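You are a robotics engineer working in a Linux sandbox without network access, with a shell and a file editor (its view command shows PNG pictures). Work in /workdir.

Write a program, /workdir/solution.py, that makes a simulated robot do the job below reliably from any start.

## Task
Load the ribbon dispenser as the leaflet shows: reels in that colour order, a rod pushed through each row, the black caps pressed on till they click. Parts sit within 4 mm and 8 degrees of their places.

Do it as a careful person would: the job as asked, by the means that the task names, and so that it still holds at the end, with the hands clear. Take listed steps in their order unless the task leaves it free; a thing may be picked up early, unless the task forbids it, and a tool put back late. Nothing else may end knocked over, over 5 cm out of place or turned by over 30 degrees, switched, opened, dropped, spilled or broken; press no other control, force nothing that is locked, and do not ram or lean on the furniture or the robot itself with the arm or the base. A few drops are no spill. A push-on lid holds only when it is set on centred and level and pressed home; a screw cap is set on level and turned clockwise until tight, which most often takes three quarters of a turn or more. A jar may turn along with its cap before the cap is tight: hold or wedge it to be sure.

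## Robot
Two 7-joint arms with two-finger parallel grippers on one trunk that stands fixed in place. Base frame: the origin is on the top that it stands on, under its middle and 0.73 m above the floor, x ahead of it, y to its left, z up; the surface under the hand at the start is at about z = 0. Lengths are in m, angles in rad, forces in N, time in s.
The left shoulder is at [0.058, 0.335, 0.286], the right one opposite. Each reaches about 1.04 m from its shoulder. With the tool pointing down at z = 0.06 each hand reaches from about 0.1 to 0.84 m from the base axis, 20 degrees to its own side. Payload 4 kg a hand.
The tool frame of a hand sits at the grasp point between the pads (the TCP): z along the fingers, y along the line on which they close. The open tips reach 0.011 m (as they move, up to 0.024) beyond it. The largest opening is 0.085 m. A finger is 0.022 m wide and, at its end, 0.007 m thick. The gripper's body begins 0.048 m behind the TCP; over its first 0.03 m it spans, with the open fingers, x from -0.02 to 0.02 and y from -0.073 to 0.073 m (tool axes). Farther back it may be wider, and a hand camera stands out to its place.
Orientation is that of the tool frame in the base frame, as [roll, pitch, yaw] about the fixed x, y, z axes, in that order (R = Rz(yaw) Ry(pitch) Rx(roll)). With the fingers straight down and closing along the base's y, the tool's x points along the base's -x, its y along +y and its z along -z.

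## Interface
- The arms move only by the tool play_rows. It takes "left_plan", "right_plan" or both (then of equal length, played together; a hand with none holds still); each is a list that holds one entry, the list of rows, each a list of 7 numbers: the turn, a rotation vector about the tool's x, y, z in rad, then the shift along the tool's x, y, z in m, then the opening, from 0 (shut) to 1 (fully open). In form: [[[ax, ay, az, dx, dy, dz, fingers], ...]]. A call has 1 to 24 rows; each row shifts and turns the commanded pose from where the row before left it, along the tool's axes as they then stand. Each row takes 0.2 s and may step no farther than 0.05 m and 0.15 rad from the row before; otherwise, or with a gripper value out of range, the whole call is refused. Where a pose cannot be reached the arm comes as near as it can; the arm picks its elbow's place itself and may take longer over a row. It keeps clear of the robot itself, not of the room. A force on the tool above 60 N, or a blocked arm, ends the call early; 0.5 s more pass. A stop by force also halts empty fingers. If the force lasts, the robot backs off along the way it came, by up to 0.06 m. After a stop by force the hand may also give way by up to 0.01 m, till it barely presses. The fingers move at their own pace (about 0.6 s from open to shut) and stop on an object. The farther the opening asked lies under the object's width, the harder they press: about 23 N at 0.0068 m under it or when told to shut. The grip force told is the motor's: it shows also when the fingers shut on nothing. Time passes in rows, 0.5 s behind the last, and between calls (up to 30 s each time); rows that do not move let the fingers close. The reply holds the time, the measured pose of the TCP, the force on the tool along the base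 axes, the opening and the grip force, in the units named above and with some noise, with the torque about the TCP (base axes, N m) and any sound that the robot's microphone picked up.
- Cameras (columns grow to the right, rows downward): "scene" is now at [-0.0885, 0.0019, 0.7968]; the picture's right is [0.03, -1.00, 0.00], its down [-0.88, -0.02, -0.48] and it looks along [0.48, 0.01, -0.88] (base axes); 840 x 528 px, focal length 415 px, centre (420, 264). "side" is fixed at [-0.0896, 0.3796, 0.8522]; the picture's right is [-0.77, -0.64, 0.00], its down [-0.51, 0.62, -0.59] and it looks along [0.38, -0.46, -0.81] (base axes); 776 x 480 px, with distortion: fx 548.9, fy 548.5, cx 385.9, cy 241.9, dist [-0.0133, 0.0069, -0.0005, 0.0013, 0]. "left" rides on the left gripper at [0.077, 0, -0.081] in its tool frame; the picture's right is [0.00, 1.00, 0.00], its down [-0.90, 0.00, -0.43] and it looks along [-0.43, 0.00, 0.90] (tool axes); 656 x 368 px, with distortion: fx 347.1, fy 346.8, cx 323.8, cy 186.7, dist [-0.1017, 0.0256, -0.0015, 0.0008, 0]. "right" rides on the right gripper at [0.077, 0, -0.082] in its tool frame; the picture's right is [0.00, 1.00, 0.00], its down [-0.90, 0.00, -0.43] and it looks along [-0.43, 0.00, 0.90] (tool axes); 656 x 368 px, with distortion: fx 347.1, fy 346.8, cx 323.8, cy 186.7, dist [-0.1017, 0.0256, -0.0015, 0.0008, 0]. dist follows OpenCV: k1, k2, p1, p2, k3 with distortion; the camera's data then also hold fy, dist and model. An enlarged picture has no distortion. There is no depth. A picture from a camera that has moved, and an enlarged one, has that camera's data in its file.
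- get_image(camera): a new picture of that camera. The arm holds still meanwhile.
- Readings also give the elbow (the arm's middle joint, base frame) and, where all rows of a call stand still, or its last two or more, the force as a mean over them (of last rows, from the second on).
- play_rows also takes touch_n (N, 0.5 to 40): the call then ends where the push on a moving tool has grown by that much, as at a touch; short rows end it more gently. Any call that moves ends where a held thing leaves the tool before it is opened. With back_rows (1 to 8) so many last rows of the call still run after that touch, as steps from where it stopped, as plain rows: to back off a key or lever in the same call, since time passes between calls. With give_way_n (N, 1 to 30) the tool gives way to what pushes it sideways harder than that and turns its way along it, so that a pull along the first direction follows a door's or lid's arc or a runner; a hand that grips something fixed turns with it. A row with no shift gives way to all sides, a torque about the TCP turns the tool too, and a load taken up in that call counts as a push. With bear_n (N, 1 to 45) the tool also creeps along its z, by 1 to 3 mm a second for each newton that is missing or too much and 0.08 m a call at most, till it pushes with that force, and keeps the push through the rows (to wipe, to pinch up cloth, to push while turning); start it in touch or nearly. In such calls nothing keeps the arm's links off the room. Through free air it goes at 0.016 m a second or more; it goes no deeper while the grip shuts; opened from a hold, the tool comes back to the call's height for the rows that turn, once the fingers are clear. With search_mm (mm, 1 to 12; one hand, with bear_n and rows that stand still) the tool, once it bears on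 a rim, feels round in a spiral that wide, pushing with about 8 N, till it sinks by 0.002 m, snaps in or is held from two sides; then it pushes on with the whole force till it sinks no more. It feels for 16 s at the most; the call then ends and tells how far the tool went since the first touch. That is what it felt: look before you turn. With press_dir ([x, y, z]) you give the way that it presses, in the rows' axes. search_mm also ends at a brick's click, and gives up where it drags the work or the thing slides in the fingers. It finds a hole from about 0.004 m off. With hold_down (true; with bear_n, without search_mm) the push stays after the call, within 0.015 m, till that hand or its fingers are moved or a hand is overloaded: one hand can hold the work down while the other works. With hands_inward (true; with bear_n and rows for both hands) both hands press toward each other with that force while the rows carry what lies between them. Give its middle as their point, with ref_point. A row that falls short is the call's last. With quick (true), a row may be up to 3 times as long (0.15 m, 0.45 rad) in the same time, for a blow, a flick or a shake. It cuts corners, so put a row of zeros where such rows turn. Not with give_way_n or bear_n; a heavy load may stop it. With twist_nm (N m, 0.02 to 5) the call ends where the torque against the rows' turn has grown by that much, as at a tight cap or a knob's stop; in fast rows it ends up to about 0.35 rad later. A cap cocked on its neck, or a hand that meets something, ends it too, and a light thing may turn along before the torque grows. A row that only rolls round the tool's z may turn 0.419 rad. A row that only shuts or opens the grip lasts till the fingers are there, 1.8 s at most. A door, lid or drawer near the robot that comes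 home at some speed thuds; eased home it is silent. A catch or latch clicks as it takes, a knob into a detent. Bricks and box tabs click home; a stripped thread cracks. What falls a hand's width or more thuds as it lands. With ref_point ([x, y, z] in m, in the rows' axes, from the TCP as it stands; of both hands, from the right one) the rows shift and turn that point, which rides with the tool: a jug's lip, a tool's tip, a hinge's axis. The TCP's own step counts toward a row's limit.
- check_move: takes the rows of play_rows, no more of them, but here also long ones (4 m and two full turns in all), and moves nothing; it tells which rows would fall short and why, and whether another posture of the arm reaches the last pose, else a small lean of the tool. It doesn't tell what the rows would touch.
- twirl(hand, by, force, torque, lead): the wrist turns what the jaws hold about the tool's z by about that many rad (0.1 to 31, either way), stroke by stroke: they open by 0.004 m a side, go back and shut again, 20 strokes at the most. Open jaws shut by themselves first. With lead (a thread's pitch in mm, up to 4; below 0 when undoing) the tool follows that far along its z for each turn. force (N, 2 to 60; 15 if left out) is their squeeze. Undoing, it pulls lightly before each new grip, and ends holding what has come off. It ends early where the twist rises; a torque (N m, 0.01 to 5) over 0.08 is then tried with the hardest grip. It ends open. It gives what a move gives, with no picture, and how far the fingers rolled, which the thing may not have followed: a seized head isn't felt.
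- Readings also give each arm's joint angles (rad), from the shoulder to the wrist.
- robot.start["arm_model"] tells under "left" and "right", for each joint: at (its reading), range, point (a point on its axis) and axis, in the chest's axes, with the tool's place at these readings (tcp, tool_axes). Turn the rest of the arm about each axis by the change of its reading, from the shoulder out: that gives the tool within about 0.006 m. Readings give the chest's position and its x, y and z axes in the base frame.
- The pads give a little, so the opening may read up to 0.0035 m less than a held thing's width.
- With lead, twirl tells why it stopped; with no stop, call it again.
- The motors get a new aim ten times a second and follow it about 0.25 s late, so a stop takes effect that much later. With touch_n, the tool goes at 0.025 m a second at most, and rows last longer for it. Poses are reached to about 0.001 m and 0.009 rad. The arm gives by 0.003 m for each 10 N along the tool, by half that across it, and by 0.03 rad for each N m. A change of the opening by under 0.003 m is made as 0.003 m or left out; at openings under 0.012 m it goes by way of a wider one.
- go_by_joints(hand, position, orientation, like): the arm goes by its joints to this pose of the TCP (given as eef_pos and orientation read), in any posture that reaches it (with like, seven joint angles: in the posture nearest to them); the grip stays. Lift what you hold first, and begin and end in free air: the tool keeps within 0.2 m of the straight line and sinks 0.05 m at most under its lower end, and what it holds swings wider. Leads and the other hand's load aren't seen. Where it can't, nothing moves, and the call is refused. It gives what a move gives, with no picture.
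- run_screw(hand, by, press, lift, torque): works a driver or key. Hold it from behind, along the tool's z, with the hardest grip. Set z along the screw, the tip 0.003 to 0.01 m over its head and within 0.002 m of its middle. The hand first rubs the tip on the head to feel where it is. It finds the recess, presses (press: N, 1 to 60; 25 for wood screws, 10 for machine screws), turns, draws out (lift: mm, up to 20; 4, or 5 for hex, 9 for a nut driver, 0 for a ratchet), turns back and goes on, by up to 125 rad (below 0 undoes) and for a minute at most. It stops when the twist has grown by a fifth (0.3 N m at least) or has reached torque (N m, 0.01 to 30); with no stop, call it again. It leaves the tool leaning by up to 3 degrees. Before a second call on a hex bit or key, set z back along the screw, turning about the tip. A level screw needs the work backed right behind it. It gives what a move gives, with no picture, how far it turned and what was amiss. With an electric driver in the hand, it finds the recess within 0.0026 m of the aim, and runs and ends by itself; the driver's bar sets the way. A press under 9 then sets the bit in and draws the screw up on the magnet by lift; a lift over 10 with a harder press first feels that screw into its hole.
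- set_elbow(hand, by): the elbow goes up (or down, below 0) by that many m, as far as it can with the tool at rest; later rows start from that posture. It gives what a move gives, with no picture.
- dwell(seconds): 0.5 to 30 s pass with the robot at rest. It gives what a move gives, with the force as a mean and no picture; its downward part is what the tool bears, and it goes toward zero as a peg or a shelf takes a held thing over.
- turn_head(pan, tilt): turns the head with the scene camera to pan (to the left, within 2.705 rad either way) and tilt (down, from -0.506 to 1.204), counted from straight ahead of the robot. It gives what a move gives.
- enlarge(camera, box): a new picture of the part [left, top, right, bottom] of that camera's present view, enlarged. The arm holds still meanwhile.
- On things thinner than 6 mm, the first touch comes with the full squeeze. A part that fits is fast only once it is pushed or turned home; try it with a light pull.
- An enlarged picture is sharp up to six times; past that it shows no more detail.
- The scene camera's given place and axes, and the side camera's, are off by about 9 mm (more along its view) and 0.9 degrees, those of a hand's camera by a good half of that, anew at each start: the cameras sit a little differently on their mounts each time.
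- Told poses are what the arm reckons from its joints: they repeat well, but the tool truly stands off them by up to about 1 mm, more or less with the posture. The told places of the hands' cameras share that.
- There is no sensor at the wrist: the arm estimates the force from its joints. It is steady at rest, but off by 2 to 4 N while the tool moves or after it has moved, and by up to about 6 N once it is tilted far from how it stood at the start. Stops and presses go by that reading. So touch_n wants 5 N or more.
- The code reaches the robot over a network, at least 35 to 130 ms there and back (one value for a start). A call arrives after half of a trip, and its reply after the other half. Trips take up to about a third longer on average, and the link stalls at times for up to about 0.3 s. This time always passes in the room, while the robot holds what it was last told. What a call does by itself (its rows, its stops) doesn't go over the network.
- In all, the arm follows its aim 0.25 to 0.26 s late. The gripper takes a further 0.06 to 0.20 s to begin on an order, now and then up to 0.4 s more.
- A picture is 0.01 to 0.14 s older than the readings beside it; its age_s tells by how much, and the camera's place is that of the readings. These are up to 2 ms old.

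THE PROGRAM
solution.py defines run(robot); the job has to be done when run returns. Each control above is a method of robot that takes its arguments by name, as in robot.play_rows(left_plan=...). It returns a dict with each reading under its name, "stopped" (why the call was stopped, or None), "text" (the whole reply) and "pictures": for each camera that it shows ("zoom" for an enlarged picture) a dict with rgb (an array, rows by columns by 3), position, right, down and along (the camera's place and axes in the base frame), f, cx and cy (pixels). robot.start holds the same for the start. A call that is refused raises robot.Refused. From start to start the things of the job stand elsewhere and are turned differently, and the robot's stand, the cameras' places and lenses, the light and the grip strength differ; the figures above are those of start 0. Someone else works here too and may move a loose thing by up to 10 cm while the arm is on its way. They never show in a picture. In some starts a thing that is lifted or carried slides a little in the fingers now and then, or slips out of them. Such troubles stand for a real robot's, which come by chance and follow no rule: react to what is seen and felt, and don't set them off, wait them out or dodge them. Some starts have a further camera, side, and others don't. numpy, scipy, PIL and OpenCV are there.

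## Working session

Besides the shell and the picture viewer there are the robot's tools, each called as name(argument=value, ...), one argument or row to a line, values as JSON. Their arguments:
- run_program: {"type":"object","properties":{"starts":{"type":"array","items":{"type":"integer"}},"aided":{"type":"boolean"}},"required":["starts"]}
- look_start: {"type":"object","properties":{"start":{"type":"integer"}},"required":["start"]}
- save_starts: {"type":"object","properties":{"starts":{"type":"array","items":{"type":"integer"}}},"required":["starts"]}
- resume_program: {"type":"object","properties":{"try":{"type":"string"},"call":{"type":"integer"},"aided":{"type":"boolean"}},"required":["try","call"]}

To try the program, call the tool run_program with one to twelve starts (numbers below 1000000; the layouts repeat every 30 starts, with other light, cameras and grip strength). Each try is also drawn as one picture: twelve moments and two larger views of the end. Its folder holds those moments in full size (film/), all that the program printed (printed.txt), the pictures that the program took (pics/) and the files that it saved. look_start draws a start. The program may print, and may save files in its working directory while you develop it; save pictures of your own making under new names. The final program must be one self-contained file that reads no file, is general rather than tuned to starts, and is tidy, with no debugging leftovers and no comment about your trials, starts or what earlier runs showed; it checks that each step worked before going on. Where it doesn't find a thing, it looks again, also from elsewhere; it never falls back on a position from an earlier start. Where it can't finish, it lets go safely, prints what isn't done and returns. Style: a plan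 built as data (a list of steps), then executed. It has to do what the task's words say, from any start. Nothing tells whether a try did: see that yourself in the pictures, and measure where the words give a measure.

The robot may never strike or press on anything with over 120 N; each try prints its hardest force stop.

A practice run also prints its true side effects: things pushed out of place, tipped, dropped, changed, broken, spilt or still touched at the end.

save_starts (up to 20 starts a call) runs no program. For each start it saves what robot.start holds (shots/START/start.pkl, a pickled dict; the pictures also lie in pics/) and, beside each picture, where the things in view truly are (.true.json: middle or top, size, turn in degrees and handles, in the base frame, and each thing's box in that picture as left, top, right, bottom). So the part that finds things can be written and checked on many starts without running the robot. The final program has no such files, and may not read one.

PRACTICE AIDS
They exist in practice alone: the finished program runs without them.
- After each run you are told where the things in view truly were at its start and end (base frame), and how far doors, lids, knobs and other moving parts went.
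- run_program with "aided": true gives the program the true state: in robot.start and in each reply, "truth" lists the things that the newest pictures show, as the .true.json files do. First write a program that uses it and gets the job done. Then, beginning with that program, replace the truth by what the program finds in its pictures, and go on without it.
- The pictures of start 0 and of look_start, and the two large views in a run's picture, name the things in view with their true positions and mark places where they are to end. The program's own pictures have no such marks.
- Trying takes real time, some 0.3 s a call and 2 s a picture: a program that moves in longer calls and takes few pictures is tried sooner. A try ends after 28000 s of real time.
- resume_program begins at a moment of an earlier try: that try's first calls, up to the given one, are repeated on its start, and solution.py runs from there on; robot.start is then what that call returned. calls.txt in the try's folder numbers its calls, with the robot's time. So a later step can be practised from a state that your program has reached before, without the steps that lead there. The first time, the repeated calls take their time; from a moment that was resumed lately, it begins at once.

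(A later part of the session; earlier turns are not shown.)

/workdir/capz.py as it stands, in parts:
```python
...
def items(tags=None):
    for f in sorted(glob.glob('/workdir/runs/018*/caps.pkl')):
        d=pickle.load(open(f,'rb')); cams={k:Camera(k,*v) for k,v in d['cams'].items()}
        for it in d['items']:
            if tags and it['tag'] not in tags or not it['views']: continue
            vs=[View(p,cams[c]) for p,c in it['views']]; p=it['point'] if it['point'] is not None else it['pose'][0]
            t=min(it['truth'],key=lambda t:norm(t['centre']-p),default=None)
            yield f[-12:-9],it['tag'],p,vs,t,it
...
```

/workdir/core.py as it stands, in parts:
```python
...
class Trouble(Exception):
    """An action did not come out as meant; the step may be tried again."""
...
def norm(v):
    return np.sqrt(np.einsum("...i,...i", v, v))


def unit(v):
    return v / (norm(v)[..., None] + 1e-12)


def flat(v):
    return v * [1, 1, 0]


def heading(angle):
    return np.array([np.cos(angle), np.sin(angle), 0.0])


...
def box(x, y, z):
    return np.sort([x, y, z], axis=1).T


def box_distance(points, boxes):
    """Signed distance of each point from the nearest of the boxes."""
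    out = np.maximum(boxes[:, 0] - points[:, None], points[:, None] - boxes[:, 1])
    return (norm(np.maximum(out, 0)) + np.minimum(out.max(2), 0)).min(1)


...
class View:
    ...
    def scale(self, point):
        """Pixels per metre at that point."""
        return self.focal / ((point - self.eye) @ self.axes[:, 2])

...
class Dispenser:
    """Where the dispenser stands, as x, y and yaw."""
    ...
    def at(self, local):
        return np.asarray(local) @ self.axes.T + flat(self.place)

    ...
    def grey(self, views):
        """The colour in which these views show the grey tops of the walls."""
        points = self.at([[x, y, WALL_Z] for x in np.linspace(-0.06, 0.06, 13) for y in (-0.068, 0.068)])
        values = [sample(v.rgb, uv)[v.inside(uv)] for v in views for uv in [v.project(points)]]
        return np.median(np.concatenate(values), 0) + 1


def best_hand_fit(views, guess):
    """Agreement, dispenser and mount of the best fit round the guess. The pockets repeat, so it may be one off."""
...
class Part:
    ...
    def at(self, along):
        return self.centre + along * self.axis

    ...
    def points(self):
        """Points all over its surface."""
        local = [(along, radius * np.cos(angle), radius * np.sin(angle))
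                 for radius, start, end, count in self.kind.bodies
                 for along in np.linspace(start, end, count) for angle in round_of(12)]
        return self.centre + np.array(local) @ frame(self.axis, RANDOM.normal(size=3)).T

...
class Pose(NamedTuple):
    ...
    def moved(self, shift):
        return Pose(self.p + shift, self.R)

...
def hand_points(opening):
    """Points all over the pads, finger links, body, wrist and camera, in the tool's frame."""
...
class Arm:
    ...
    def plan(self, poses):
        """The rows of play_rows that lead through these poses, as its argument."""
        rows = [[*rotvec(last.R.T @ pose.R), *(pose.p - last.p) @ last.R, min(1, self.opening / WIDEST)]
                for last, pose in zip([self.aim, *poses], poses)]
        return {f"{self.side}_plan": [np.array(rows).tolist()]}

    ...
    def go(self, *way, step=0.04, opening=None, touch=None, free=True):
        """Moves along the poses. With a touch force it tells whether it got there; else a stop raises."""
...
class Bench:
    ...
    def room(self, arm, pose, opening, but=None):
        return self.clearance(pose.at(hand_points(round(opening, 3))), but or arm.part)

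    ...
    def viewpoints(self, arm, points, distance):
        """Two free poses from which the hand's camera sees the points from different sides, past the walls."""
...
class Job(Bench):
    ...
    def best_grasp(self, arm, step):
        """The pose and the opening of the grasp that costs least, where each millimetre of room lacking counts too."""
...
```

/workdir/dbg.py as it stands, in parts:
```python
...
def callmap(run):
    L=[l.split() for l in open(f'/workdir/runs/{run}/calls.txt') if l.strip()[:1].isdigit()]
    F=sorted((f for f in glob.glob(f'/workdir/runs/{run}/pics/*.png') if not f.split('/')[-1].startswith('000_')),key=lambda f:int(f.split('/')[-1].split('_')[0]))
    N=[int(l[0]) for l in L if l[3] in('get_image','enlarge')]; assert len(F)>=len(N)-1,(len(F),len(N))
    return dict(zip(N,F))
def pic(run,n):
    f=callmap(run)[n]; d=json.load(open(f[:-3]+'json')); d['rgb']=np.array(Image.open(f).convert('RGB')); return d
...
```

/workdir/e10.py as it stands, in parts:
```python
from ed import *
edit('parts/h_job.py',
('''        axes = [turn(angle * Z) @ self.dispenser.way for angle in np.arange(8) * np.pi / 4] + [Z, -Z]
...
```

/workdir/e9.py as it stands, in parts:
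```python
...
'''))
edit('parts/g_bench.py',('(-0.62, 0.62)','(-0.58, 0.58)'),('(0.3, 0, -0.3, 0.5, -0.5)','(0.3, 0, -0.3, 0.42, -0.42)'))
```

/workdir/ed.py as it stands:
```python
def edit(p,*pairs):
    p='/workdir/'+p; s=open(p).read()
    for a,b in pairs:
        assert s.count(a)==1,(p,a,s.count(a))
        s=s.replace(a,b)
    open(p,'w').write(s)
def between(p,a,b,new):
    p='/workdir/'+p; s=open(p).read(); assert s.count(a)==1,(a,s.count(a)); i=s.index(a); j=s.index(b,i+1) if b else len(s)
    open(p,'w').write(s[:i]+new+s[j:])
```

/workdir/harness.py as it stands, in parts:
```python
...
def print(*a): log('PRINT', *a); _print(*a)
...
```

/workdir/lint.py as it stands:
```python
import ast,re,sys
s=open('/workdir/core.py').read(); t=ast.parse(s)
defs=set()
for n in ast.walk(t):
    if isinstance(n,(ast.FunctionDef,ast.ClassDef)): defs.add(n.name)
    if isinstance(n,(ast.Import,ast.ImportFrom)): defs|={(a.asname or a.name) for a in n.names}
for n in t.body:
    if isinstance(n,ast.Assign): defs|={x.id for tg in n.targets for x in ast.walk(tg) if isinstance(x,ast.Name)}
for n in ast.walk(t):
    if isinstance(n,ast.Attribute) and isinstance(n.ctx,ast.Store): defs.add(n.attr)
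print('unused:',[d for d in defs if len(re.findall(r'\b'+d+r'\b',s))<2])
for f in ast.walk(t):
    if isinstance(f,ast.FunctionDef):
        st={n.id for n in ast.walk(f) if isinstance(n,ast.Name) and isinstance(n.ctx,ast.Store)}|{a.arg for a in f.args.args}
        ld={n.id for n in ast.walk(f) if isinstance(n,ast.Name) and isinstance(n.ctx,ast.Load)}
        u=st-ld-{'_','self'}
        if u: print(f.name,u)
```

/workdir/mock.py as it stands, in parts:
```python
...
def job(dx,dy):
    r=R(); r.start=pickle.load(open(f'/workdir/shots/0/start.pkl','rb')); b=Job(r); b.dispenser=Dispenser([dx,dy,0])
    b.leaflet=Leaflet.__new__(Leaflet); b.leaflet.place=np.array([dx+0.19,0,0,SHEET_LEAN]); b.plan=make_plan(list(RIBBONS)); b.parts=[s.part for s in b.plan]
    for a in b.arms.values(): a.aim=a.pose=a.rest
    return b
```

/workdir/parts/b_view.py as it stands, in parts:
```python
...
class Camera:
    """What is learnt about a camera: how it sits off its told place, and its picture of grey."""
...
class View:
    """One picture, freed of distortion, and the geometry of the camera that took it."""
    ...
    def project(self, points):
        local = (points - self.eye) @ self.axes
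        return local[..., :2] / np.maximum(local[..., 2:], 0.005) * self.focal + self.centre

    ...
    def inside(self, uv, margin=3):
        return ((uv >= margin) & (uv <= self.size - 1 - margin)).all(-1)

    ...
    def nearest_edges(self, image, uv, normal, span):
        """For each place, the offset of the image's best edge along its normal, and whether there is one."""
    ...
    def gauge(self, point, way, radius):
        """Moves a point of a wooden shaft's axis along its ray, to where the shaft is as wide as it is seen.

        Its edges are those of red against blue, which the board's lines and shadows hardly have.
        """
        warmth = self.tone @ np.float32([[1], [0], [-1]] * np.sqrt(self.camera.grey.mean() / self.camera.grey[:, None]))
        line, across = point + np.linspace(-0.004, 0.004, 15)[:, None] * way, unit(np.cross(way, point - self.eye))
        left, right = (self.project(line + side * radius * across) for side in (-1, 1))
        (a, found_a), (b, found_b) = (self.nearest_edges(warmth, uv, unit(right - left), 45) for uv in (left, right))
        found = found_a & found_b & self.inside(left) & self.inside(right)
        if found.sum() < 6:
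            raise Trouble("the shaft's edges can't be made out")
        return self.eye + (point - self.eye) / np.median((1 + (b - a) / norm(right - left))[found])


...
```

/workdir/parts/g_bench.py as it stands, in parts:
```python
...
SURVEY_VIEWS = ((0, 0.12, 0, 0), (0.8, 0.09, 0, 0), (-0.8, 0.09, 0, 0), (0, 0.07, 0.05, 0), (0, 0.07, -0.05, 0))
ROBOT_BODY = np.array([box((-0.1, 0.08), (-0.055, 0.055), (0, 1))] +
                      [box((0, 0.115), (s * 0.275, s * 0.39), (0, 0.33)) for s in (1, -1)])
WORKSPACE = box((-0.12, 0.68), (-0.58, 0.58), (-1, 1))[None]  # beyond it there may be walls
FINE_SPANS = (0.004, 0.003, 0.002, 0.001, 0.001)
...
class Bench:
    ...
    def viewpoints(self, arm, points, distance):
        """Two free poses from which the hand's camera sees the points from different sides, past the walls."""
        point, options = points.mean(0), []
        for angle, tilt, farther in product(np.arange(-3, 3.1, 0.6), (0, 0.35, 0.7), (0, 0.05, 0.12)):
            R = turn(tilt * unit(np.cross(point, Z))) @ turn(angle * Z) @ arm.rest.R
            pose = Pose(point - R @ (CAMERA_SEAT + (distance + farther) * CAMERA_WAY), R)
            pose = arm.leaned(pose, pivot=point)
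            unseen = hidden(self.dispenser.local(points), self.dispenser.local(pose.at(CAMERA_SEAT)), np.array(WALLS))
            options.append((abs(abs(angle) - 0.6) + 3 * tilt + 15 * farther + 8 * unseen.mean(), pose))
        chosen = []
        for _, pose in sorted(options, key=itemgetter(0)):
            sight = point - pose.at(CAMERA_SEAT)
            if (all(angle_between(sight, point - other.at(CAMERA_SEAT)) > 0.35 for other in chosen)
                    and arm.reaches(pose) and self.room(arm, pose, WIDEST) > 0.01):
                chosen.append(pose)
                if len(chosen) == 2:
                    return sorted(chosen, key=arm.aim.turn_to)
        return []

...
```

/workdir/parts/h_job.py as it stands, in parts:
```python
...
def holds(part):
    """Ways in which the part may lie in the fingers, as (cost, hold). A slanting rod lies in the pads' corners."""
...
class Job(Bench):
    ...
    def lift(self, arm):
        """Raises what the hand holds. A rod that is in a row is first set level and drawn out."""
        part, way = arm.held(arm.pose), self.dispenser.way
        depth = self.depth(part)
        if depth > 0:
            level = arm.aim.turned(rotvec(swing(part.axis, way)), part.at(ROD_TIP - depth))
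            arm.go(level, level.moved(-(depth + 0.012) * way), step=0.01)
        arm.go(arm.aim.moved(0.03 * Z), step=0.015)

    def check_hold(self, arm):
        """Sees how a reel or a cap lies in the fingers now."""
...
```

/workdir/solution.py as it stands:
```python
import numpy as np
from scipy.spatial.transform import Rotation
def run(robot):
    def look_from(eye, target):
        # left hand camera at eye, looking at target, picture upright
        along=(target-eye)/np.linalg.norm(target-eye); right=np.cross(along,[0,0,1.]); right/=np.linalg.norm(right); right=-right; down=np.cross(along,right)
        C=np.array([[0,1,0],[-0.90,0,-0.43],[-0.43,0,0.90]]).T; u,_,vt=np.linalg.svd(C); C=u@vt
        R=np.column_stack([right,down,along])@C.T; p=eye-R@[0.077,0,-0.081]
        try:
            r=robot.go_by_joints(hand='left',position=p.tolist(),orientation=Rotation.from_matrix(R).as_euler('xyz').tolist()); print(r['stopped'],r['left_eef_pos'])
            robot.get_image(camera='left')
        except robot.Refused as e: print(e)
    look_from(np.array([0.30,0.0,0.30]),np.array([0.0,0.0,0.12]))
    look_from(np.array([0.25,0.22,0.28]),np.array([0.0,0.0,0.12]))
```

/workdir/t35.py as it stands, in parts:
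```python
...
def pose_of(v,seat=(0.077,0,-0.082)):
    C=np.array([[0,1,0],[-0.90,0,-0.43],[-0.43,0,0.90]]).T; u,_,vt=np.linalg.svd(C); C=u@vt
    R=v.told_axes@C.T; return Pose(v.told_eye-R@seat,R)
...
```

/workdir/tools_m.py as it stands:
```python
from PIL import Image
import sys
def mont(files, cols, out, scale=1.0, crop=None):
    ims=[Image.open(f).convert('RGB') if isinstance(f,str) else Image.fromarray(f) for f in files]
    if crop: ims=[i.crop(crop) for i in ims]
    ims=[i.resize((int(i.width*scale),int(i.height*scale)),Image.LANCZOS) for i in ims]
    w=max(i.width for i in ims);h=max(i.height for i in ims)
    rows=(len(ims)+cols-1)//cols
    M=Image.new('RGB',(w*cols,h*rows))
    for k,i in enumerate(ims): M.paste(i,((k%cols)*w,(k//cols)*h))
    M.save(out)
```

```bash
cd /workdir && cat t45.py; echo ------; cat dbg.py; echo -----; cat t46.py; echo ----; cat mkres.py; cat mk.py; ls
```

```text
from dbg import *
from t35 import pose_of
r='054_start41099'; M=callmap(r); N=sorted(M); names={n:f.split('_')[-1][:-4] for n,f in M.items()}
C=Camera('right'); V=[View(pic(r,n),C) for n in N if names[n]=='right'][:5]
a,F,C.mount=best_hand_fit(V,Dispenser([0.285,-0.02,0])); print(a,F.place*1000,C.mount*1000)
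first=[n for n in N if names[n]=='right' and names.get(n+3)=='zoom' and names.get(n+1)=='zoom']; print(first); ims=[]
for n0 in first[:3]:
    W=View(pic(r,n0),C); P=pose_of(W); pts=[P.at(np.array([0,0,0.019]))]; axis=P.R[:,0]
    for v in [View(pic(r,n0+k),C) for k in(1,2,3)]:
        point=pts[-1]+0.022*axis; way=axis
        line, across = point + np.linspace(-0.004, 0.004, 15)[:, None] * way, unit(np.cross(way, point - v.eye))
        left, right = (v.project(line + side * 0.004 * across) for side in (-1, 1))
        (a, fa), (b, fb) = (v.nearest_edges(uv, unit(right - left), 45) for uv in (left, right))
        print(n0,np.round(a[::2]).astype(int),np.round(b[::2]).astype(int),'%.2f'%(fa&fb).mean(),end=' ')
        pts.append(v.gauge(point,way,0.004)); axis=unit(pts[-1]-pts[-2]); print((pts[-1]-P.p)@P.R*1000)
        if n0==first[1]:
            im=np.uint8(v.rgb).copy()
            for p in np.r_[left,right]: cv2.circle(im,tuple(int(c) for c in p),2,(0,255,0),-1)
            ims.append(im)
mont(ims,3,'v.png',0.65)
------
from core import *
from tools_m import mont
def draw(part,view,size=260,like=False,pad=1.5):
    o=Outline(part.kind,part.colour,view,part.centre); uv,n,m,sh,bo=o.trace(np.r_[part.centre,part.axis][None])
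    c=view.project(part.centre); r=part.kind.reach*view.scale(part.centre)*(pad if part.kind.name!='rod' else 1.1); k=size/2/r
    M=np.array([[k,0,size/2-k*c[0]],[0,k,size/2-k*c[1]]])
    src=np.dstack([norm(o.image[...,:2])*400]*2+[o.image[...,2]*255]) if like else 255*(view.rgb/255)**.75
    im=np.ascontiguousarray(np.clip(cv2.warpAffine(np.float32(src),M,(size,size),flags=cv2.INTER_CUBIC),0,255).astype(np.uint8))
    for p,s,b in zip(uv[0],sh[0],bo[0]):
        if s: cv2.circle(im,tuple(int(x*16) for x in M@[*p,1]),16,(0,255,0) if b else (255,255,0),-1,cv2.LINE_AA,4)
    return im
import json,pickle,glob
from PIL import Image
from functools import lru_cache
@lru_cache(None)
def callmap(run):
    L=[l.split() for l in open(f'/workdir/runs/{run}/calls.txt') if l.strip()[:1].isdigit()]
    F=sorted((f for f in glob.glob(f'/workdir/runs/{run}/pics/*.png') if not f.split('/')[-1].startswith('000_')),key=lambda f:int(f.split('/')[-1].split('_')[0]))
    N=[int(l[0]) for l in L if l[3] in('get_image','enlarge')]; assert len(F)>=len(N)-1,(len(F),len(N))
    return dict(zip(N,F))
def pic(run,n):
    f=callmap(run)[n]; d=json.load(open(f[:-3]+'json')); d['rgb']=np.array(Image.open(f).convert('RGB')); return d
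KINDS=dict(reel=REEL,rod=ROD,cap=CAP)
def recs(run): return pickle.load(open(f'/workdir/runs/{run}/records.pkl','rb'))
def views_of(run,r): return [View(pic(run,n[0]),Camera(n[1],m,g)) for n,m,g in r['views']]
def seen_of(r): return Part(KINDS[r['kind']],r['colour'],*r['seen'])
np.set_printoptions(precision=1,suppress=True,linewidth=200)
-----
from dbg import *
def load(f):
    d=json.load(open(f[:-3]+'json')); d['rgb']=np.array(Image.open(f).convert('RGB')); return d
import os
F=[f for f in sorted(glob.glob('runs/054_*/pics/000_side.png'))][:2]
V=[View(load(f),Camera('s')) for f in F]+[View(pic('054_start41066',201),Camera('s'))]
def ring(x,r,z): return np.array([[x+r*np.cos(a),r*np.sin(a),z] for a in np.linspace(0,6.29,40)])
def rect(x0,x1,y,z): return np.array([[x0,-y,z],[x1,-y,z],[x1,y,z],[x0,y,z],[x0,-y,z]])
L=[ring(0,.052,0),ring(0,.052,.04),rect(-.12,.058,.028,.08),ring(-.02,.02,.08),ring(-.07,.02,.5)]
ims=[]
for v in V:
    p=np.array([0,0,.06]); uv=v.project(p); k=200/(0.13*v.scale(p)); Mx=np.array([[k,0,200-k*uv[0]],[0,k,200-k*uv[1]]])
    im=np.ascontiguousarray(np.uint8(np.clip(255*(cv2.warpAffine(v.rgb,Mx,(400,400),flags=cv2.INTER_CUBIC).clip(0)/255)**.7,0,255)))
    for l,c in zip(L,[(0,255,0),(255,255,0),(255,0,0),(0,255,255),(0,255,255)]): cv2.polylines(im,[np.int32(v.project(l)@Mx[:,:2].T+Mx[:,2])],False,c,1)
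    ims.append(im)
mont(ims,3,'v.png')
----
# solution.py = harness version + a run() that picks the job up in mid-try:  mkres.py RUN 'setup code'
import sys,os; from dbg import *
run,setup=sys.argv[1:3]; R_=recs(run); cams={}
for r in R_:
    for n,m,g in r['views']: cams.setdefault('scene' if n[1]=='zoom' and r['kind']!='cap' else n[1],(m.tolist(),np.array(g).tolist()))
os.system("python3 mk.py '{}'")
s=open('solution.py').read().replace('_run = run\n','''def _run(robot):
    job=Job(robot); cams=%r
    for k,c in dict(scene=job.scene,left=job.arms['left'].camera,right=job.arms['right'].camera).items():
        if k in cams: c.mount,c.grey=map(np.array,cams[k])
    job.dispenser=Dispenser(%r); job.turn_head(0,1.1); job.leaflet=Leaflet(job.overview)
    plan=job.plan=make_plan('yellow orange red pink purple blue teal green'.split()); job.parts=[s.part for s in plan]; L,R=job.arms.values()
%s
'''%(cams,R_[-1]['place'].tolist(),''.join('    '+l+'\n' for l in setup.split('\n'))))
open('solution.py','w').write(s)
import glob,sys
def source():
    return ''.join(open(f).read() for f in sorted(glob.glob('/workdir/parts/*.py')))
if __name__=='__main__':
    open('/workdir/core.py','w').write(source())
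    if len(sys.argv)>1:
        open('/workdir/solution.py','w').write(source()+('' if sys.argv[1]=='final' else open('/workdir/harness.py').read().replace('__CONFIG__',sys.argv[1])))
cal.pkl
cal0.npy
capset.py
capz.py
collect2.py
core.py
dbg.py
ds.py
e1.py
e10.py
e2.py
e3.py
e4.py
e5.py
e6.py
e7.py
e8.py
e9.py
ed.py
exp_tail.py
final_v1.py
final_v2.py
fit0.py
harness.py
lib0.py
lint.py
mk.py
mkres.py
mock.py
model.txt
o1.txt
o2.txt
parts
parts_bak_0645
parts_bak_v1
parts_bak_v2
pics
rep.py
runs
shots
solution.py
src
start0
t1.py
t10.py
t11.py
t12.py
t13.py
t14.py
t2.py
t20.py
t21.py
t22.py
t23.py
t24.py
t25.py
t26.py
t27.py
t28.py
t29.py
t3.py
t30.py
t31.py
t32.py
t33.py
t34.py
t35.py
t36.py
t37.py
t38.py
t39.py
t4.py
t40.py
t41.py
t42.py
t43.py
t44.py
t45.py
t46.py
t5.py
t6.py
t7.py
t8.py
t9.py
tools_m.py
v
v.png
```

```bash
cd /workdir && python3 - <<'E'
from ed import *
edit('parts/b_view.py',("""        Its edges are those of red against blue, which the board's lines and shadows hardly have.
        \"\"\"
        warmth = self.tone @ np.float32([[1], [0], [-1]] * np.sqrt(self.camera.grey.mean() / self.camera.grey[:, None]))
""","""        Its edges are taken in red and green against blue, where the board's lines and shadows hardly show.
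        \"\"\"
        tone = self.tone * np.float32(np.sqrt(self.camera.grey.mean() / self.camera.grey))
        warmth = tone[..., :2] - tone[..., 2:]
"""))
E
python3 mk.py; cat t35.py | head -30
cat > t47.py <<'E'
# compare the gauge on warmth with the gauge on tone, over all gaugings of some runs
from dbg import *
from t35 import pose_of
import sys
def old_gauge(v,point,way,radius):
    line, across = point + np.linspace(-0.004, 0.004, 15)[:, None] * way, unit(np.cross(way, point - v.eye))
    left, right = (v.project(line + side * radius * across) for side in (-1, 1))
    (a, fa), (b, fb) = (v.nearest_edges(v.tone, uv, unit(right - left), 45) for uv in (left, right))
    found = fa & fb & v.inside(left) & v.inside(right)
    if found.sum() < 6: raise Trouble('x')
    return v.eye + (point - v.eye) / np.median((1 + (b - a) / norm(right - left))[found])
for r in sorted(x.split('/')[-1] for p in sys.argv[1:] for x in glob.glob(f'runs/{p}*')):
    M=callmap(r); N=sorted(M); names={n:f.split('_')[-1][:-4] for n,f in M.items()}
    C=Camera('right'); V=[View(pic(r,n),C) for n in N if names[n]=='right'][:5]
    # grey from the walls, by a quick guess of the place: middle of the first view
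    P=pose_of(V[0]); F=Dispenser([*P.p[:2],0]); a,F,C.mount=best_hand_fit(V,F); C.grey=F.grey(V)
    first=[n for n in N if names[n]=='right' and all(names.get(n+k)=='zoom' for k in (1,2,3))]
    for n0 in first:
        W=View(pic(r,n0),C); P=pose_of(W); Z3=[View(pic(r,n0+k),C) for k in(1,2,3)]; out=[]
        for g in (old_gauge,View.gauge):
            pts=[P.at(np.array([0,0,0.019]))]; axis=P.R[:,0]
            try:
                for v in Z3:
                    pts.append(g(v,pts[-1]+0.022*axis,axis,0.004)); axis=unit(pts[-1]-pts[-2])
            except Trouble: pass
            q=(np.array(pts[1:])-P.p)@P.R*1000 if len(pts)>1 else np.zeros((0,3))
            out.append(q[:,2])
        print(r,'%.2f'%a,n0,*out,flush=True)
E
timeout 560 python3 t47.py 054_start41099 054_start41000 054_start41033
```

```text
from dbg import *
def calibrate(run):
    """offline calibration from the pictures of a run"""
    M=callmap(run); N=sorted(M); cams={k:Camera(k) for k in('scene','left','right')}
    ov=View(pic(run,N[0]),cams['scene']); g=dispenser_guesses(ov)[0]; D=Dispenser(g); D.fit([View(pic(run,N[1]),cams['scene'])],(0.012,0.008,0.004,0.002,0.001),0.02)
    view=View(pic(run,N[2]),cams['scene']); ray=view.ray(view.project(D.at(AXLE_Z*Z)))
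    for side in('right','left'):
        V=[View(pic(run,n),cams[side]) for n in N if side in M[n]][:5]; F=Dispenser(D.place); a=F.fit_with_hand_camera(V); cams[side].grey=F.grey(V)
    cams['scene'].mount[3:]+=rotvec(swing(ray,F.at(AXLE_Z*Z)-view.eye))@view.told_axes
    F.fit([view],(0.004,0.003,0.002,0.001,0.001),0,HEAD_MOUNT); cams['scene'].grey=F.grey([view])
    return cams,F
def pose_of(v,seat=(0.077,0,-0.082)):
    C=np.array([[0,1,0],[-0.90,0,-0.43],[-0.43,0,0.90]]).T; u,_,vt=np.linalg.svd(C); C=u@vt
    R=v.told_axes@C.T; return Pose(v.told_eye-R@seat,R)
def hold_match(views,pose,guess):
    closing=pose.R[:,1]
    def between_pads(states):
        aside=(states[:,:3]-pose.p)@closing
        return np.column_stack([states[:,:3]-np.outer(aside-np.clip(aside,-0.001,0.001),closing),squared(states[:,3:]@pose.R)@pose.R.T])
    states=np.concatenate([poses_near(guess.centre,s,guess.axis,s/guess.kind.reach,1000) for s in(0.002,0.006,0.012)])
    return guess.match(views,states,between_pads)
if __name__=='__main__':
    run='042_start21166'; cams,D=calibrate(run); print(D.place*1000,{k:c.mount*1000 for k,c in cams.items()})
    ims=[]
    for a,b in((213,214),(236,237),(251,252),(258,259)):
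        V=[View(pic(run,a),cams['right']),View(pic(run,b),cams['scene'])]; P=pose_of(V[0])
        guess=Part(ROD,'wood',P.at(np.array([0.0085,0,0.019])),P.R[:,0])
        for views in (V,V,V,V[:1],V[1:]):
            s=hold_match(views,P,guess); print(a,len(views),'%.2f'%s.score,'hold',(s.centre-P.p)@P.R*1000,np.round(s.axis@P.R,3).tolist(),'tip',D.local(s.at(ROD_TIP))*1000,'mid',D.local(s.centre)*1000)
            if views is V: keep=s
054_start41000 0.78 208 [19.  19.4 19.5] [19.  19.4 19.4]
054_start41000 0.78 234 [18.  18.1 17.9] [18.  18.  17.8]
054_start41033 0.66 210 [18.  18.  18.1] [18.  17.9 18. ]
054_start41033 0.66 236 [17.5 17.5 17.5] [17.5 17.5 17.4]
054_start41099 0.66 210 [17.6 17.6 17.8] [17.4 17.4 17.5]
054_start41099 0.66 236 [16.4 13.1  9.6] [16.5 13.   9.4]
054_start41099 0.66 241 [16.5 13.3  9.8] [16.6 13.2  9.6]
054_start41099 0.66 246 [] [16.8 13.3  9.7]
054_start41099 0.66 251 [ 1.4 -2.4  9.6] [16.9 13.2  9.8]
054_start41099 0.66 256 [] []
```

```bash
cd /workdir && cat > t46.py <<'E'
from dbg import *
def load(f):
    d=json.load(open(f[:-3]+'json')); d['rgb']=np.array(Image.open(f).convert('RGB')); return d
F=[f for f in sorted(glob.glob('runs/054_*/pics/000_side.png'))][:2]
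V=[View(load(f),Camera('s')) for f in F]+[View(pic('054_start41066',201),Camera('s'))]
def ring(x,r,z): return np.array([[x+r*np.cos(a),r*np.sin(a),z] for a in np.linspace(0,6.29,40)])
def rect(x0,x1,y,z): return np.array([[x0,-y,z],[x1,-y,z],[x1,y,z],[x0,y,z],[x0,-y,z]])
L=[ring(0,.05,0),ring(0,.05,.045),rect(-.11,.05,.028,.12),ring(-.02,.02,.12),ring(-.07,.02,.5)]
ims=[]
for o in (0,1):
  for v in V:
    p=np.array([0,0,.06]); uv=v.project(p); k=250/(0.15*v.scale(p)); Mx=np.array([[k,0,250-k*uv[0]],[0,k,250-k*uv[1]]])
    im=np.ascontiguousarray(np.uint8(np.clip(255*(cv2.warpAffine(v.rgb,Mx,(500,500),flags=cv2.INTER_CUBIC).clip(0)/255)**.6,0,255)))
    if o:
      for l,c in zip(L,[(0,255,0),(255,255,0),(255,0,0),(0,255,255),(0,255,255)]): cv2.polylines(im,[np.int32(v.project(l)@Mx[:,:2].T+Mx[:,2])],False,c,1)
    ims.append(im)
mont(ims,3,'v.png')
E
python3 t46.py; cat o1.txt; sed -n 150,175p runs/054_start41066/calls.txt | cut -c1-200; cat runs/054_start41066/printed.txt
```

```text
150 248.7 s play_rows
151 250.4 s play_rows
152 251.4 s play_rows
153 252.5 s play_rows
154 252.6 s get_image
155 255.7 s play_rows
156 255.8 s get_image
157 258.8 s play_rows
158 260.5 s play_rows
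159 260.6 s get_image
160 265.2 s play_rows
161 266.0 s play_rows
162 267.7 s play_rows
163 269.4 s play_rows
164 270.3 s play_rows
165 270.4 s enlarge
166 273.4 s play_rows
167 274.9 s dwell
168 276.1 s play_rows
169 276.8 s play_rows
170 279.9 s play_rows
171 281.7 s play_rows
172 281.8 s enlarge
173 281.8 s enlarge
174 289.4 s play_rows
175 291.1 s play_rows
teal reel of the near row: the teal reel slipped out of the fingers
teal reel of the near row: the teal reel is nowhere to be seen
teal reel of the near row: the teal reel is nowhere to be seen
teal reel of the near row: the teal reel is nowhere to be seen
teal reel of the near row: the teal reel is nowhere to be seen
teal reel of the near row: the teal reel is nowhere to be seen
teal reel of the near row: the teal reel is nowhere to be seen
teal reel of the near row: the teal reel is nowhere to be seen
teal reel of the near row: the teal reel is nowhere to be seen
teal reel of the near row: the teal reel is nowhere to be seen
teal reel of the near row: the teal reel is nowhere to be seen
teal reel of the near row: the teal reel is nowhere to be seen
Stopped: the teal reel of the near row failed 12 times
Not done: teal reel of the near row, wood rod of the far row, wood rod of the near row, black cap of the far row, black cap of the near row
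```

View /workdir/v.png

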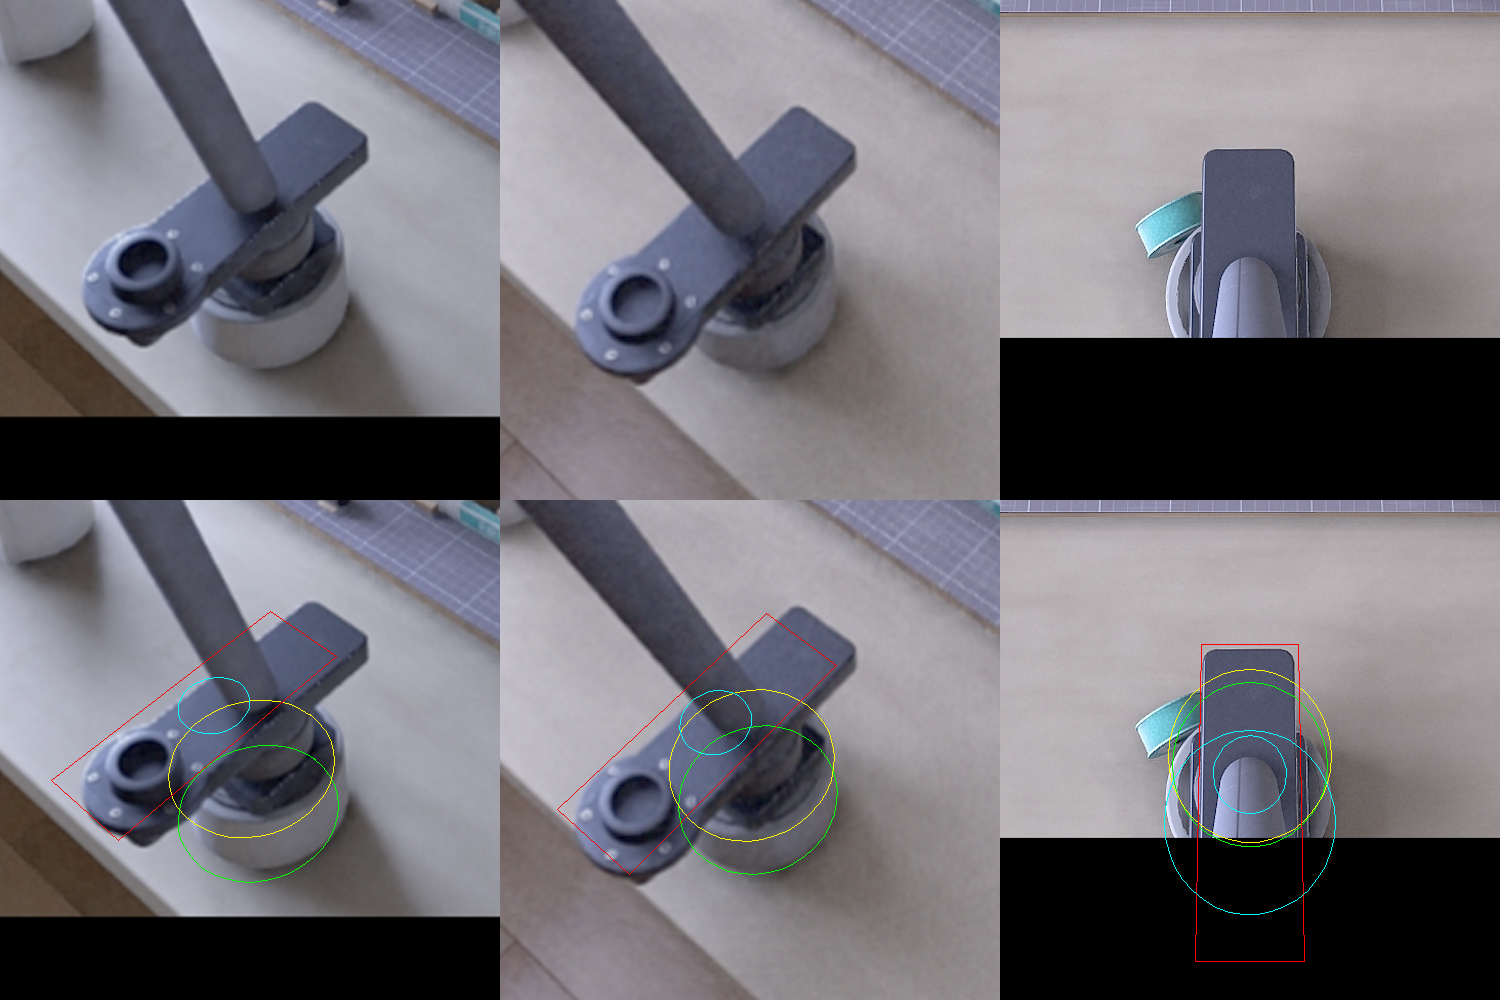

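```bash
cd /workdir && python3 - <<'E'
from ed import *
edit('parts/g_bench.py',("""ROBOT_BODY = np.array([box((-0.1, 0.08), (-0.055, 0.055), (0, 1))] +
                      [box((0, 0.115), (s * 0.275, s * 0.39), (0, 0.33)) for s in (1, -1)])
""","""# The trunk's round foot, its bracket and its pole, and the two shoulders.
ROBOT_BODY = np.array([*(box((-x, x), (-y, y), (0, 0.06)) for x, y in ((0.05, 0.022), (0.037, 0.037), (0.022, 0.05))),
                       box((-0.11, 0.073), (-0.03, 0.03), (0.06, 0.11)), box((-0.1, 0.025), (-0.03, 0.03), (0.1, 1)),
                       *(box((0, 0.115), (s * 0.275, s * 0.39), (0, 0.33)) for s in (1, -1))])
"""))
edit('parts/h_job.py',("""        \"\"\"Raises what the hand holds. A rod that is in a row is first set level and drawn out.\"\"\"
""","""        \"\"\"Raises what the hand holds, after drawing it out of a row or out from under the trunk's bracket.\"\"\"
"""),("""            arm.go(level, level.moved(-(depth + 0.012) * way), step=0.01)
""","""            arm.go(level, level.moved(-(depth + 0.012) * way), step=0.01)
        elif box_distance(arm.aim.moved(0.05 * Z).at(hand_points(arm.hold.width)), ROBOT_BODY).min() < 0:
            arm.go(arm.aim.moved(0.006 * Z), arm.aim.moved(0.006 * Z + 0.06 * unit(flat(part.centre))), step=0.01)
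"""))
E
python3 mk.py; cat mock.py | head -70; cat o1.txt
```

```text
from dbg import *
class R: Refused=KeyError
def job(dx,dy):
    r=R(); r.start=pickle.load(open(f'/workdir/shots/0/start.pkl','rb')); b=Job(r); b.dispenser=Dispenser([dx,dy,0])
    b.leaflet=Leaflet.__new__(Leaflet); b.leaflet.place=np.array([dx+0.19,0,0,SHEET_LEAN]); b.plan=make_plan(list(RIBBONS)); b.parts=[s.part for s in b.plan]
    for a in b.arms.values(): a.aim=a.pose=a.rest
    return b
```

```bash
cd /workdir && cat > t48.py <<'E'
from mock import *
b=job(0.29,0); st=b.plan[6]; part=st.part; arm=b.arms['left']
for ang in np.radians([46,0,20,70,90,120,-30,-60,-90]):
  for yaw in (0,-0.4,0.4,1.57):
    ax=heading(ang+yaw); part.axis=ax
    for r in np.arange(0.05,0.1,0.001):
        part.centre=r*heading(ang)+0.024*Z
        if norm(flat(part.points())).min()>0.05: break
    vp=len(b.viewpoints(arm,part.points(),0.16+1.1*REEL.reach))
    try:
        pose,op=b.best_grasp(arm,st); s='tilt %.2f room %.1f under %s'%(pose.tilt,1000*b.room(arm,pose,op,part),box_distance(pose.moved(0.05*Z).at(hand_points(0.048)),ROBOT_BODY).min()<0)
    except Trouble as t: s=str(t)
    print(int(np.degrees(ang)),yaw,part.centre*1000,'body %.1f'%(1000*box_distance(part.points(),ROBOT_BODY).min()),vp,s)
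E
python3 t48.py
```

```text
46 0 [41.7 43.2 24. ] body -0.1 0 tilt 0.55 room 3.9 under True
46 -0.4 [45.8 47.5 24. ] body -0.3 0 tilt 0.62 room 1.4 under True
46 0.4 [45.8 47.5 24. ] body -2.1 0 tilt 0.25 room 1.5 under False
46 1.57 [51.4 53.2 24. ] body -0.8 0 the fingers can't get at the purple reel
0 0 [60.  0. 24.] body -0.0 2 tilt 0.62 room 3.3 under True
0 -0.4 [66.  0. 24.] body -2.4 2 tilt 0.50 room 1.4 under True
0 0.4 [66.  0. 24.] body -2.4 2 tilt 0.96 room 1.4 under True
0 1.57 [74.  0. 24.] body 0.7 2 tilt 0.30 room 1.5 under True
20 0 [56.4 20.5 24. ] body -1.9 0 tilt 0.63 room 1.1 under True
20 -0.4 [62.  22.6 24. ] body 0.8 0 tilt 0.55 room 1.6 under True
20 0.4 [62.  22.6 24. ] body 1.4 0 tilt 0.37 room -0.6 under True
20 1.57 [69.5 25.3 24. ] body -2.9 2 tilt 0.40 room 4.6 under True
70 0 [20.5 56.4 24. ] body -1.8 0 tilt 0.34 room 3.0 under False
70 -0.4 [22.6 62.  24. ] body 0.4 0 tilt 0.43 room -1.5 under True
70 0.4 [22.6 62.  24. ] body 0.8 0 tilt 0.50 room 0.0 under False
70 1.57 [25.3 69.5 24. ] body -2.9 2 the fingers can't get at the purple reel
90 0 [ 0. 60. 24.] body -0.0 2 tilt 0.25 room 5.6 under False
90 -0.4 [ 0. 66. 24.] body -2.4 2 tilt 0.52 room -0.2 under False
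90 0.4 [ 0. 66. 24.] body -2.5 2 tilt 0.52 room -2.0 under True
90 1.57 [ 0. 74. 24.] body 0.3 2 the fingers can't get at the purple reel
119 0 [-30.  52.  24.] body -1.4 0 the fingers can't get at the purple reel
119 -0.4 [-33.   57.2  24. ] body -1.0 0 the fingers can't get at the purple reel
119 0.4 [-33.   57.2  24. ] body 0.1 0 the fingers can't get at the purple reel
119 1.57 [-37.   64.1  24. ] body -1.6 0 the fingers can't get at the purple reel
-29 0 [ 52. -30.  24.] body -1.3 2 tilt 0.47 room 1.7 under True
-29 -0.4 [ 57.2 -33.   24. ] body 0.4 2 tilt 0.31 room 1.5 under True
-29 0.4 [ 57.2 -33.   24. ] body -1.1 2 tilt 0.55 room 0.8 under True
-29 1.57 [ 64.1 -37.   24. ] body -1.3 2 tilt 0.50 room 4.6 under True
-59 0 [ 30. -52.  24.] body -1.3 2 tilt 0.43 room 0.8 under True
-59 -0.4 [ 33.  -57.2  24. ] body -1.0 2 tilt 0.50 room 1.2 under False
-59 0.4 [ 33.  -57.2  24. ] body -0.7 2 tilt 0.55 room 1.0 under True
-59 1.57 [ 37.  -64.1  24. ] body -1.7 2 tilt 0.10 room 5.5 under False
-90 0 [  0. -60.  24.] body -0.0 2 tilt 0.16 room 5.6 under False
-90 -0.4 [  0. -66.  24.] body -2.6 2 tilt 0.40 room 0.3 under False
-90 0.4 [  0. -66.  24.] body -2.4 2 tilt 0.25 room 2.4 under False
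-90 1.57 [  0. -74.  24.] body 0.1 2 tilt 0.00 room 4.0 under False
```

```bash
cd /workdir && python3 - <<'E'
from ed import *
edit('parts/g_bench.py',("(0, 0.35, 0.7), (0, 0.05, 0.12)):","(0, 0.35, 0.7, -0.45), (0, 0.05, 0.12)):"),("+ 3 * tilt + 15","+ 3 * abs(tilt) + 15"))
E
python3 mk.py; python3 t48.py | awk '{print}' | cut -c1-110 | head -40; cat o1.txt
```

```text
46 0 [41.7 43.2 24. ] body -0.1 2 tilt 0.55 room 3.9 under True
46 -0.4 [45.8 47.5 24. ] body -0.3 2 tilt 0.62 room 1.4 under True
46 0.4 [45.8 47.5 24. ] body -2.1 2 tilt 0.25 room 1.5 under False
46 1.57 [51.4 53.2 24. ] body -0.8 2 the fingers can't get at the purple reel
0 0 [60.  0. 24.] body -0.0 2 tilt 0.62 room 3.3 under True
0 -0.4 [66.  0. 24.] body -2.4 2 tilt 0.50 room 1.4 under True
0 0.4 [66.  0. 24.] body -2.4 2 tilt 0.96 room 1.4 under True
0 1.57 [74.  0. 24.] body 0.7 2 tilt 0.30 room 1.5 under True
20 0 [56.4 20.5 24. ] body -1.9 2 tilt 0.63 room 1.1 under True
20 -0.4 [62.  22.6 24. ] body 0.8 2 tilt 0.55 room 1.6 under True
20 0.4 [62.  22.6 24. ] body 1.4 2 tilt 0.37 room -0.6 under True
20 1.57 [69.5 25.3 24. ] body -2.9 2 tilt 0.40 room 4.6 under True
70 0 [20.5 56.4 24. ] body -1.8 2 tilt 0.34 room 3.0 under False
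70 -0.4 [22.6 62.  24. ] body 0.4 2 tilt 0.43 room -1.5 under True
70 0.4 [22.6 62.  24. ] body 0.8 2 tilt 0.50 room 0.0 under False
70 1.57 [25.3 69.5 24. ] body -2.9 2 the fingers can't get at the purple reel
90 0 [ 0. 60. 24.] body -0.0 2 tilt 0.25 room 5.6 under False
90 -0.4 [ 0. 66. 24.] body -2.4 2 tilt 0.52 room -0.2 under False
90 0.4 [ 0. 66. 24.] body -2.5 2 tilt 0.52 room -2.0 under True
90 1.57 [ 0. 74. 24.] body 0.3 2 the fingers can't get at the purple reel
119 0 [-30.  52.  24.] body -1.4 0 the fingers can't get at the purple reel
119 -0.4 [-33.   57.2  24. ] body -1.0 0 the fingers can't get at the purple reel
119 0.4 [-33.   57.2  24. ] body 0.1 0 the fingers can't get at the purple reel
119 1.57 [-37.   64.1  24. ] body -1.6 0 the fingers can't get at the purple reel
-29 0 [ 52. -30.  24.] body -1.3 2 tilt 0.47 room 1.7 under True
-29 -0.4 [ 57.2 -33.   24. ] body 0.4 2 tilt 0.31 room 1.5 under True
-29 0.4 [ 57.2 -33.   24. ] body -1.1 2 tilt 0.55 room 0.8 under True
-29 1.57 [ 64.1 -37.   24. ] body -1.3 2 tilt 0.50 room 4.6 under True
-59 0 [ 30. -52.  24.] body -1.3 2 tilt 0.43 room 0.8 under True
-59 -0.4 [ 33.  -57.2  24. ] body -1.0 2 tilt 0.50 room 1.2 under False
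-59 0.4 [ 33.  -57.2  24. ] body -0.7 2 tilt 0.55 room 1.0 under True
-59 1.57 [ 37.  -64.1  24. ] body -1.7 2 tilt 0.10 room 5.5 under False
-90 0 [  0. -60.  24.] body -0.0 2 tilt 0.16 room 5.6 under False
-90 -0.4 [  0. -66.  24.] body -2.6 2 tilt 0.40 room 0.3 under False
-90 0.4 [  0. -66.  24.] body -2.4 2 tilt 0.25 room 2.4 under False
-90 1.57 [  0. -74.  24.] body 0.1 2 tilt 0.00 room 4.0 under False
```

```bash
cd /workdir && python3 lint.py; awk 'length>120' parts/*.py; python3 mk.py '{}'; cat harness.py | head -120; cat o1.txt
```

```text
unused: ['run']


# ======== development harness ========
import pickle, time as _time, traceback
np.set_printoptions(precision=1, suppress=True, linewidth=200)
LOG = open('log.txt', 'w'); RECORDS = []; _print = print
CONFIG = __CONFIG__
def log(*a): LOG.write(' '.join(map(str, a)) + '\n'); LOG.flush()
def print(*a): log('PRINT', *a); _print(*a)
class Spy:
    def __init__(s, robot): s.r = robot; s.start = robot.start; s.Refused = robot.Refused; s.n = 0; s.t = 0; s.truth = []; s.drop = None
    def __getattr__(s, name):
        def call(**kw):
            s.n += 1
            r = getattr(s.r, name)(**kw); s.t = r.get('time', s.t)
            for k, p in (r.get('pictures') or {}).items(): p['n'] = (s.n, k); p['truth'] = r.get('truth', [])
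            s.text = r.get('text')
            if r.get('heard') or (r.get('stopped') and 'touch_n' not in kw): log('   call', s.n, 'heard', r.get('heard'), 'stopped', r.get('stopped'))
            return r
        return call
_vinit = View.__init__
def _init(s, picture, camera): _vinit(s, picture, camera); s.n = picture.get('n'); s.truth = picture.get('truth', []); globals()['LASTVIEW'] = s
View.__init__ = _init
def true_error(seen, views):
    key = {'rod': 'rod', 'cap': 'cap', 'reel': seen.colour + ' ribbon'}[seen.kind.name]
    T = [t for v in views for t in v.truth if key in t['name']]
    if not T: return None, ''
    t = min(T, key=lambda t: norm(seen.centre - t['centre']))
    return t, 'err %s true yaw %s tilt %s' % ((seen.centre - t['centre']) * 1000, t.get('yaw'), t.get('tilt'))
_match = Part.match
def match(s, views, states, *a, **kw):
    import sys
    seen = _match(s, views, states, *a, **kw); t, e = true_error(seen, views); who = sys._getframe(1).f_code.co_name
    if who == 'match' and sys._getframe(2).f_code.co_name == 'closest_match': who = 'inspect'
    if who == 'match': SCORES.append(round(float(seen.score), 2))
    else: log('   %s %s %s score %.2f at %s axis %s %s' % (who, [v.n[0] for v in views], seen, seen.score, seen.centre * 1000, np.round(seen.axis, 2).tolist(), e))
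    RECORDS.append(dict(who=who, kind=s.kind.name, colour=s.colour, views=[(v.n, v.camera.mount.copy(), v.camera.grey.copy()) for v in views], seen=(seen.centre, seen.axis, seen.score), truth=t, guess=states.mean(0), poses={k: tuple(a.pose) for k, a in JOB.arms.items()}, place=JOB.dispenser.place.copy()))
    return seen
Part.match = match
_gauge = Job.gauge_rod
def gauge_rod(s, arm):
    before = arm.hold
    try: _gauge(s, arm)
    except Trouble as t: log('   GAUGE failed', SPY.n, t); raise
    seen = arm.held(arm.pose); log('   gauge', SPY.n, 'hold', before.centre * 1000, '%.3f ->' % before.axis[2], arm.hold.centre * 1000, '%.3f' % arm.hold.axis[2], true_error(seen, [LASTVIEW])[1], 'tilt %.1f' % np.degrees(np.arccos(seen.axis[2])))
Job.gauge_rod = gauge_rod
SCORES = []; _done = Job.shows_done
def shows_done(s, view, step):
    SCORES.clear(); r = _done(s, view, step); log('   shows_done', view.n[0], view.camera.name, step.part, r, *SCORES); return r
Job.shows_done = shows_done
_fit = Dispenser.fit
def fit(s, views, *a):
    r = _fit(s, views, *a)
    if a[1] == 0.003: return r
    pass; T = [t for v in views for t in v.truth if 'dispenser' in t['name']]
    log('   fit', [v.n[0] for v in views], views[0].camera.name, '%.2f' % r, s.place * 1000, T and (T[0]['centre'], T[0]['yaw']) or ''); return r
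Dispenser.fit = fit
_arrived = Arm.arrived
def arrived(s, reply, goal, free):
    try: return _arrived(s, reply, goal, free)
    except Trouble as t:
        log('   TROUBLE call', SPY.n, t, 'goal', goal.p * 1000, 'off', (s.pose.p - goal.p) * 1000, 'joints', np.round(reply[s.side + '_joint angles'], 2).tolist(), [v for k, v in reply.items() if 'out of reach' in k], 'F', s.force); raise
Arm.arrived = arrived
_str = Arm.straighten
def straighten(s):
    if STEP: log('   STRAIGHTEN call', SPY.n + 1, s.side, np.round(s.joints, 2).tolist())
    _str(s)
Arm.straighten = straighten
_mind = Arm.mind_elbow
def mind(s):
    n, e = SPY.n, s.elbow; _mind(s)
    if SPY.n > n or abs(e[1]) > 0.5: log('   ELBOW call', SPY.n, s.side, e * 1000, s.elbow * 1000)
Arm.mind_elbow = mind
_feel = Arm.feel
def feel(s, goal, *a):
    import sys
    if sys._getframe(1).f_code.co_name == 'start_rod' and FAULTS.get(STEP.row):
        kind, v = FAULTS[STEP.row].pop(0); way = JOB.dispenser.way; log('   FAULT', kind, v)
        if kind == 'shallow': goal = goal.moved(-(JOB.depth(s.held(goal)) - v) * way)
        else: s.go(s.aim.moved(np.array(v))); goal = goal.moved(np.array(v))
    n = SPY.n; r = _feel(s, goal, *a); log('   feel', s.side, n + 1, 'calls', SPY.n - n, r, (s.pose.p - goal.p) * 1000, 'F', s.force, 'w %.1f' % (s.width * 1000)); return r
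Arm.feel = feel
_sight = Bench.sightings
def sightings(s, part, views):
    r = _sight(s, part, views); log('   sightings', [v.n[0] for v in views], part, *['%.2f%s' % (x.score, np.round(x.centre * 1000).astype(int)) for x in r[:4]]); return r
Bench.sightings = sightings
_perform = Job.perform
def perform(s, step):
    global STEP
    STEP = step; log('STEP', step, 'try', step.tries + 1, 'call', SPY.n, 't', SPY.t, 'real %.0f cpu %.0f' % (_time.time() - T0, _time.process_time())); _perform(s, step)
Job.perform = perform
_best = Job.best_grasp
def best(s, arm, step):
    p, o = _best(s, arm, step); log('   GRASP', step.part, 'axis', np.round(step.part.axis @ p.R, 1).tolist(), 'tilt %.2f room %.1f' % (p.tilt, 1000 * s.room(arm, p, o, step.part))); return p, o
Job.best_grasp = best
_both = Job.move_both
def both(s, goals, step):
    r = _both(s, goals, step); L, R = s.arms['left'], s.arms['right']; log('   squeeze', r, L.clicked, L.force[1], R.force[1], 'y %.1f %.1f' % (L.pose.p[1] * 1000, R.pose.p[1] * 1000)); return r
Job.move_both = both
_travel = Bench.travel
def travel(s, arm, goal, opening=None):
    key = '%s %s' % (STEP.part.colour, STEP.row) if STEP else None
    if arm.part and key in DROPS:
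        share, spin = DROPS.pop(key); mid = arm.aim.raised(0.11).toward(goal.raised(0.11), share); mid = mid.turned(np.array(spin, float), mid.p)
        arm.go(arm.aim.raised(0.11), mid); log('   DROP', key)
        SPY.play_rows(**{arm.side + '_plan': [[[0] * 6 + [(arm.hold.width + 0.012) / 0.085]]]}); arm.grip(0)
    _travel(s, arm, goal, opening)
Bench.travel = travel
_locate = Bench.locate
def locate(s, part):
    _locate(s, part); key = '%s %s' % (part.colour, STEP.row)
    if STEP.tries == 1 and key in CONFIG.get('shifts', {}): part.centre = part.centre + CONFIG['shifts'][key] * part.axis; log('   SHIFT', key)
Bench.locate = locate
_jinit = Job.__init__
def jinit(s, robot):
    global JOB
    JOB = s; _jinit(s, robot)
Job.__init__ = jinit
_give = Job.give_up
def give_up(s):
```

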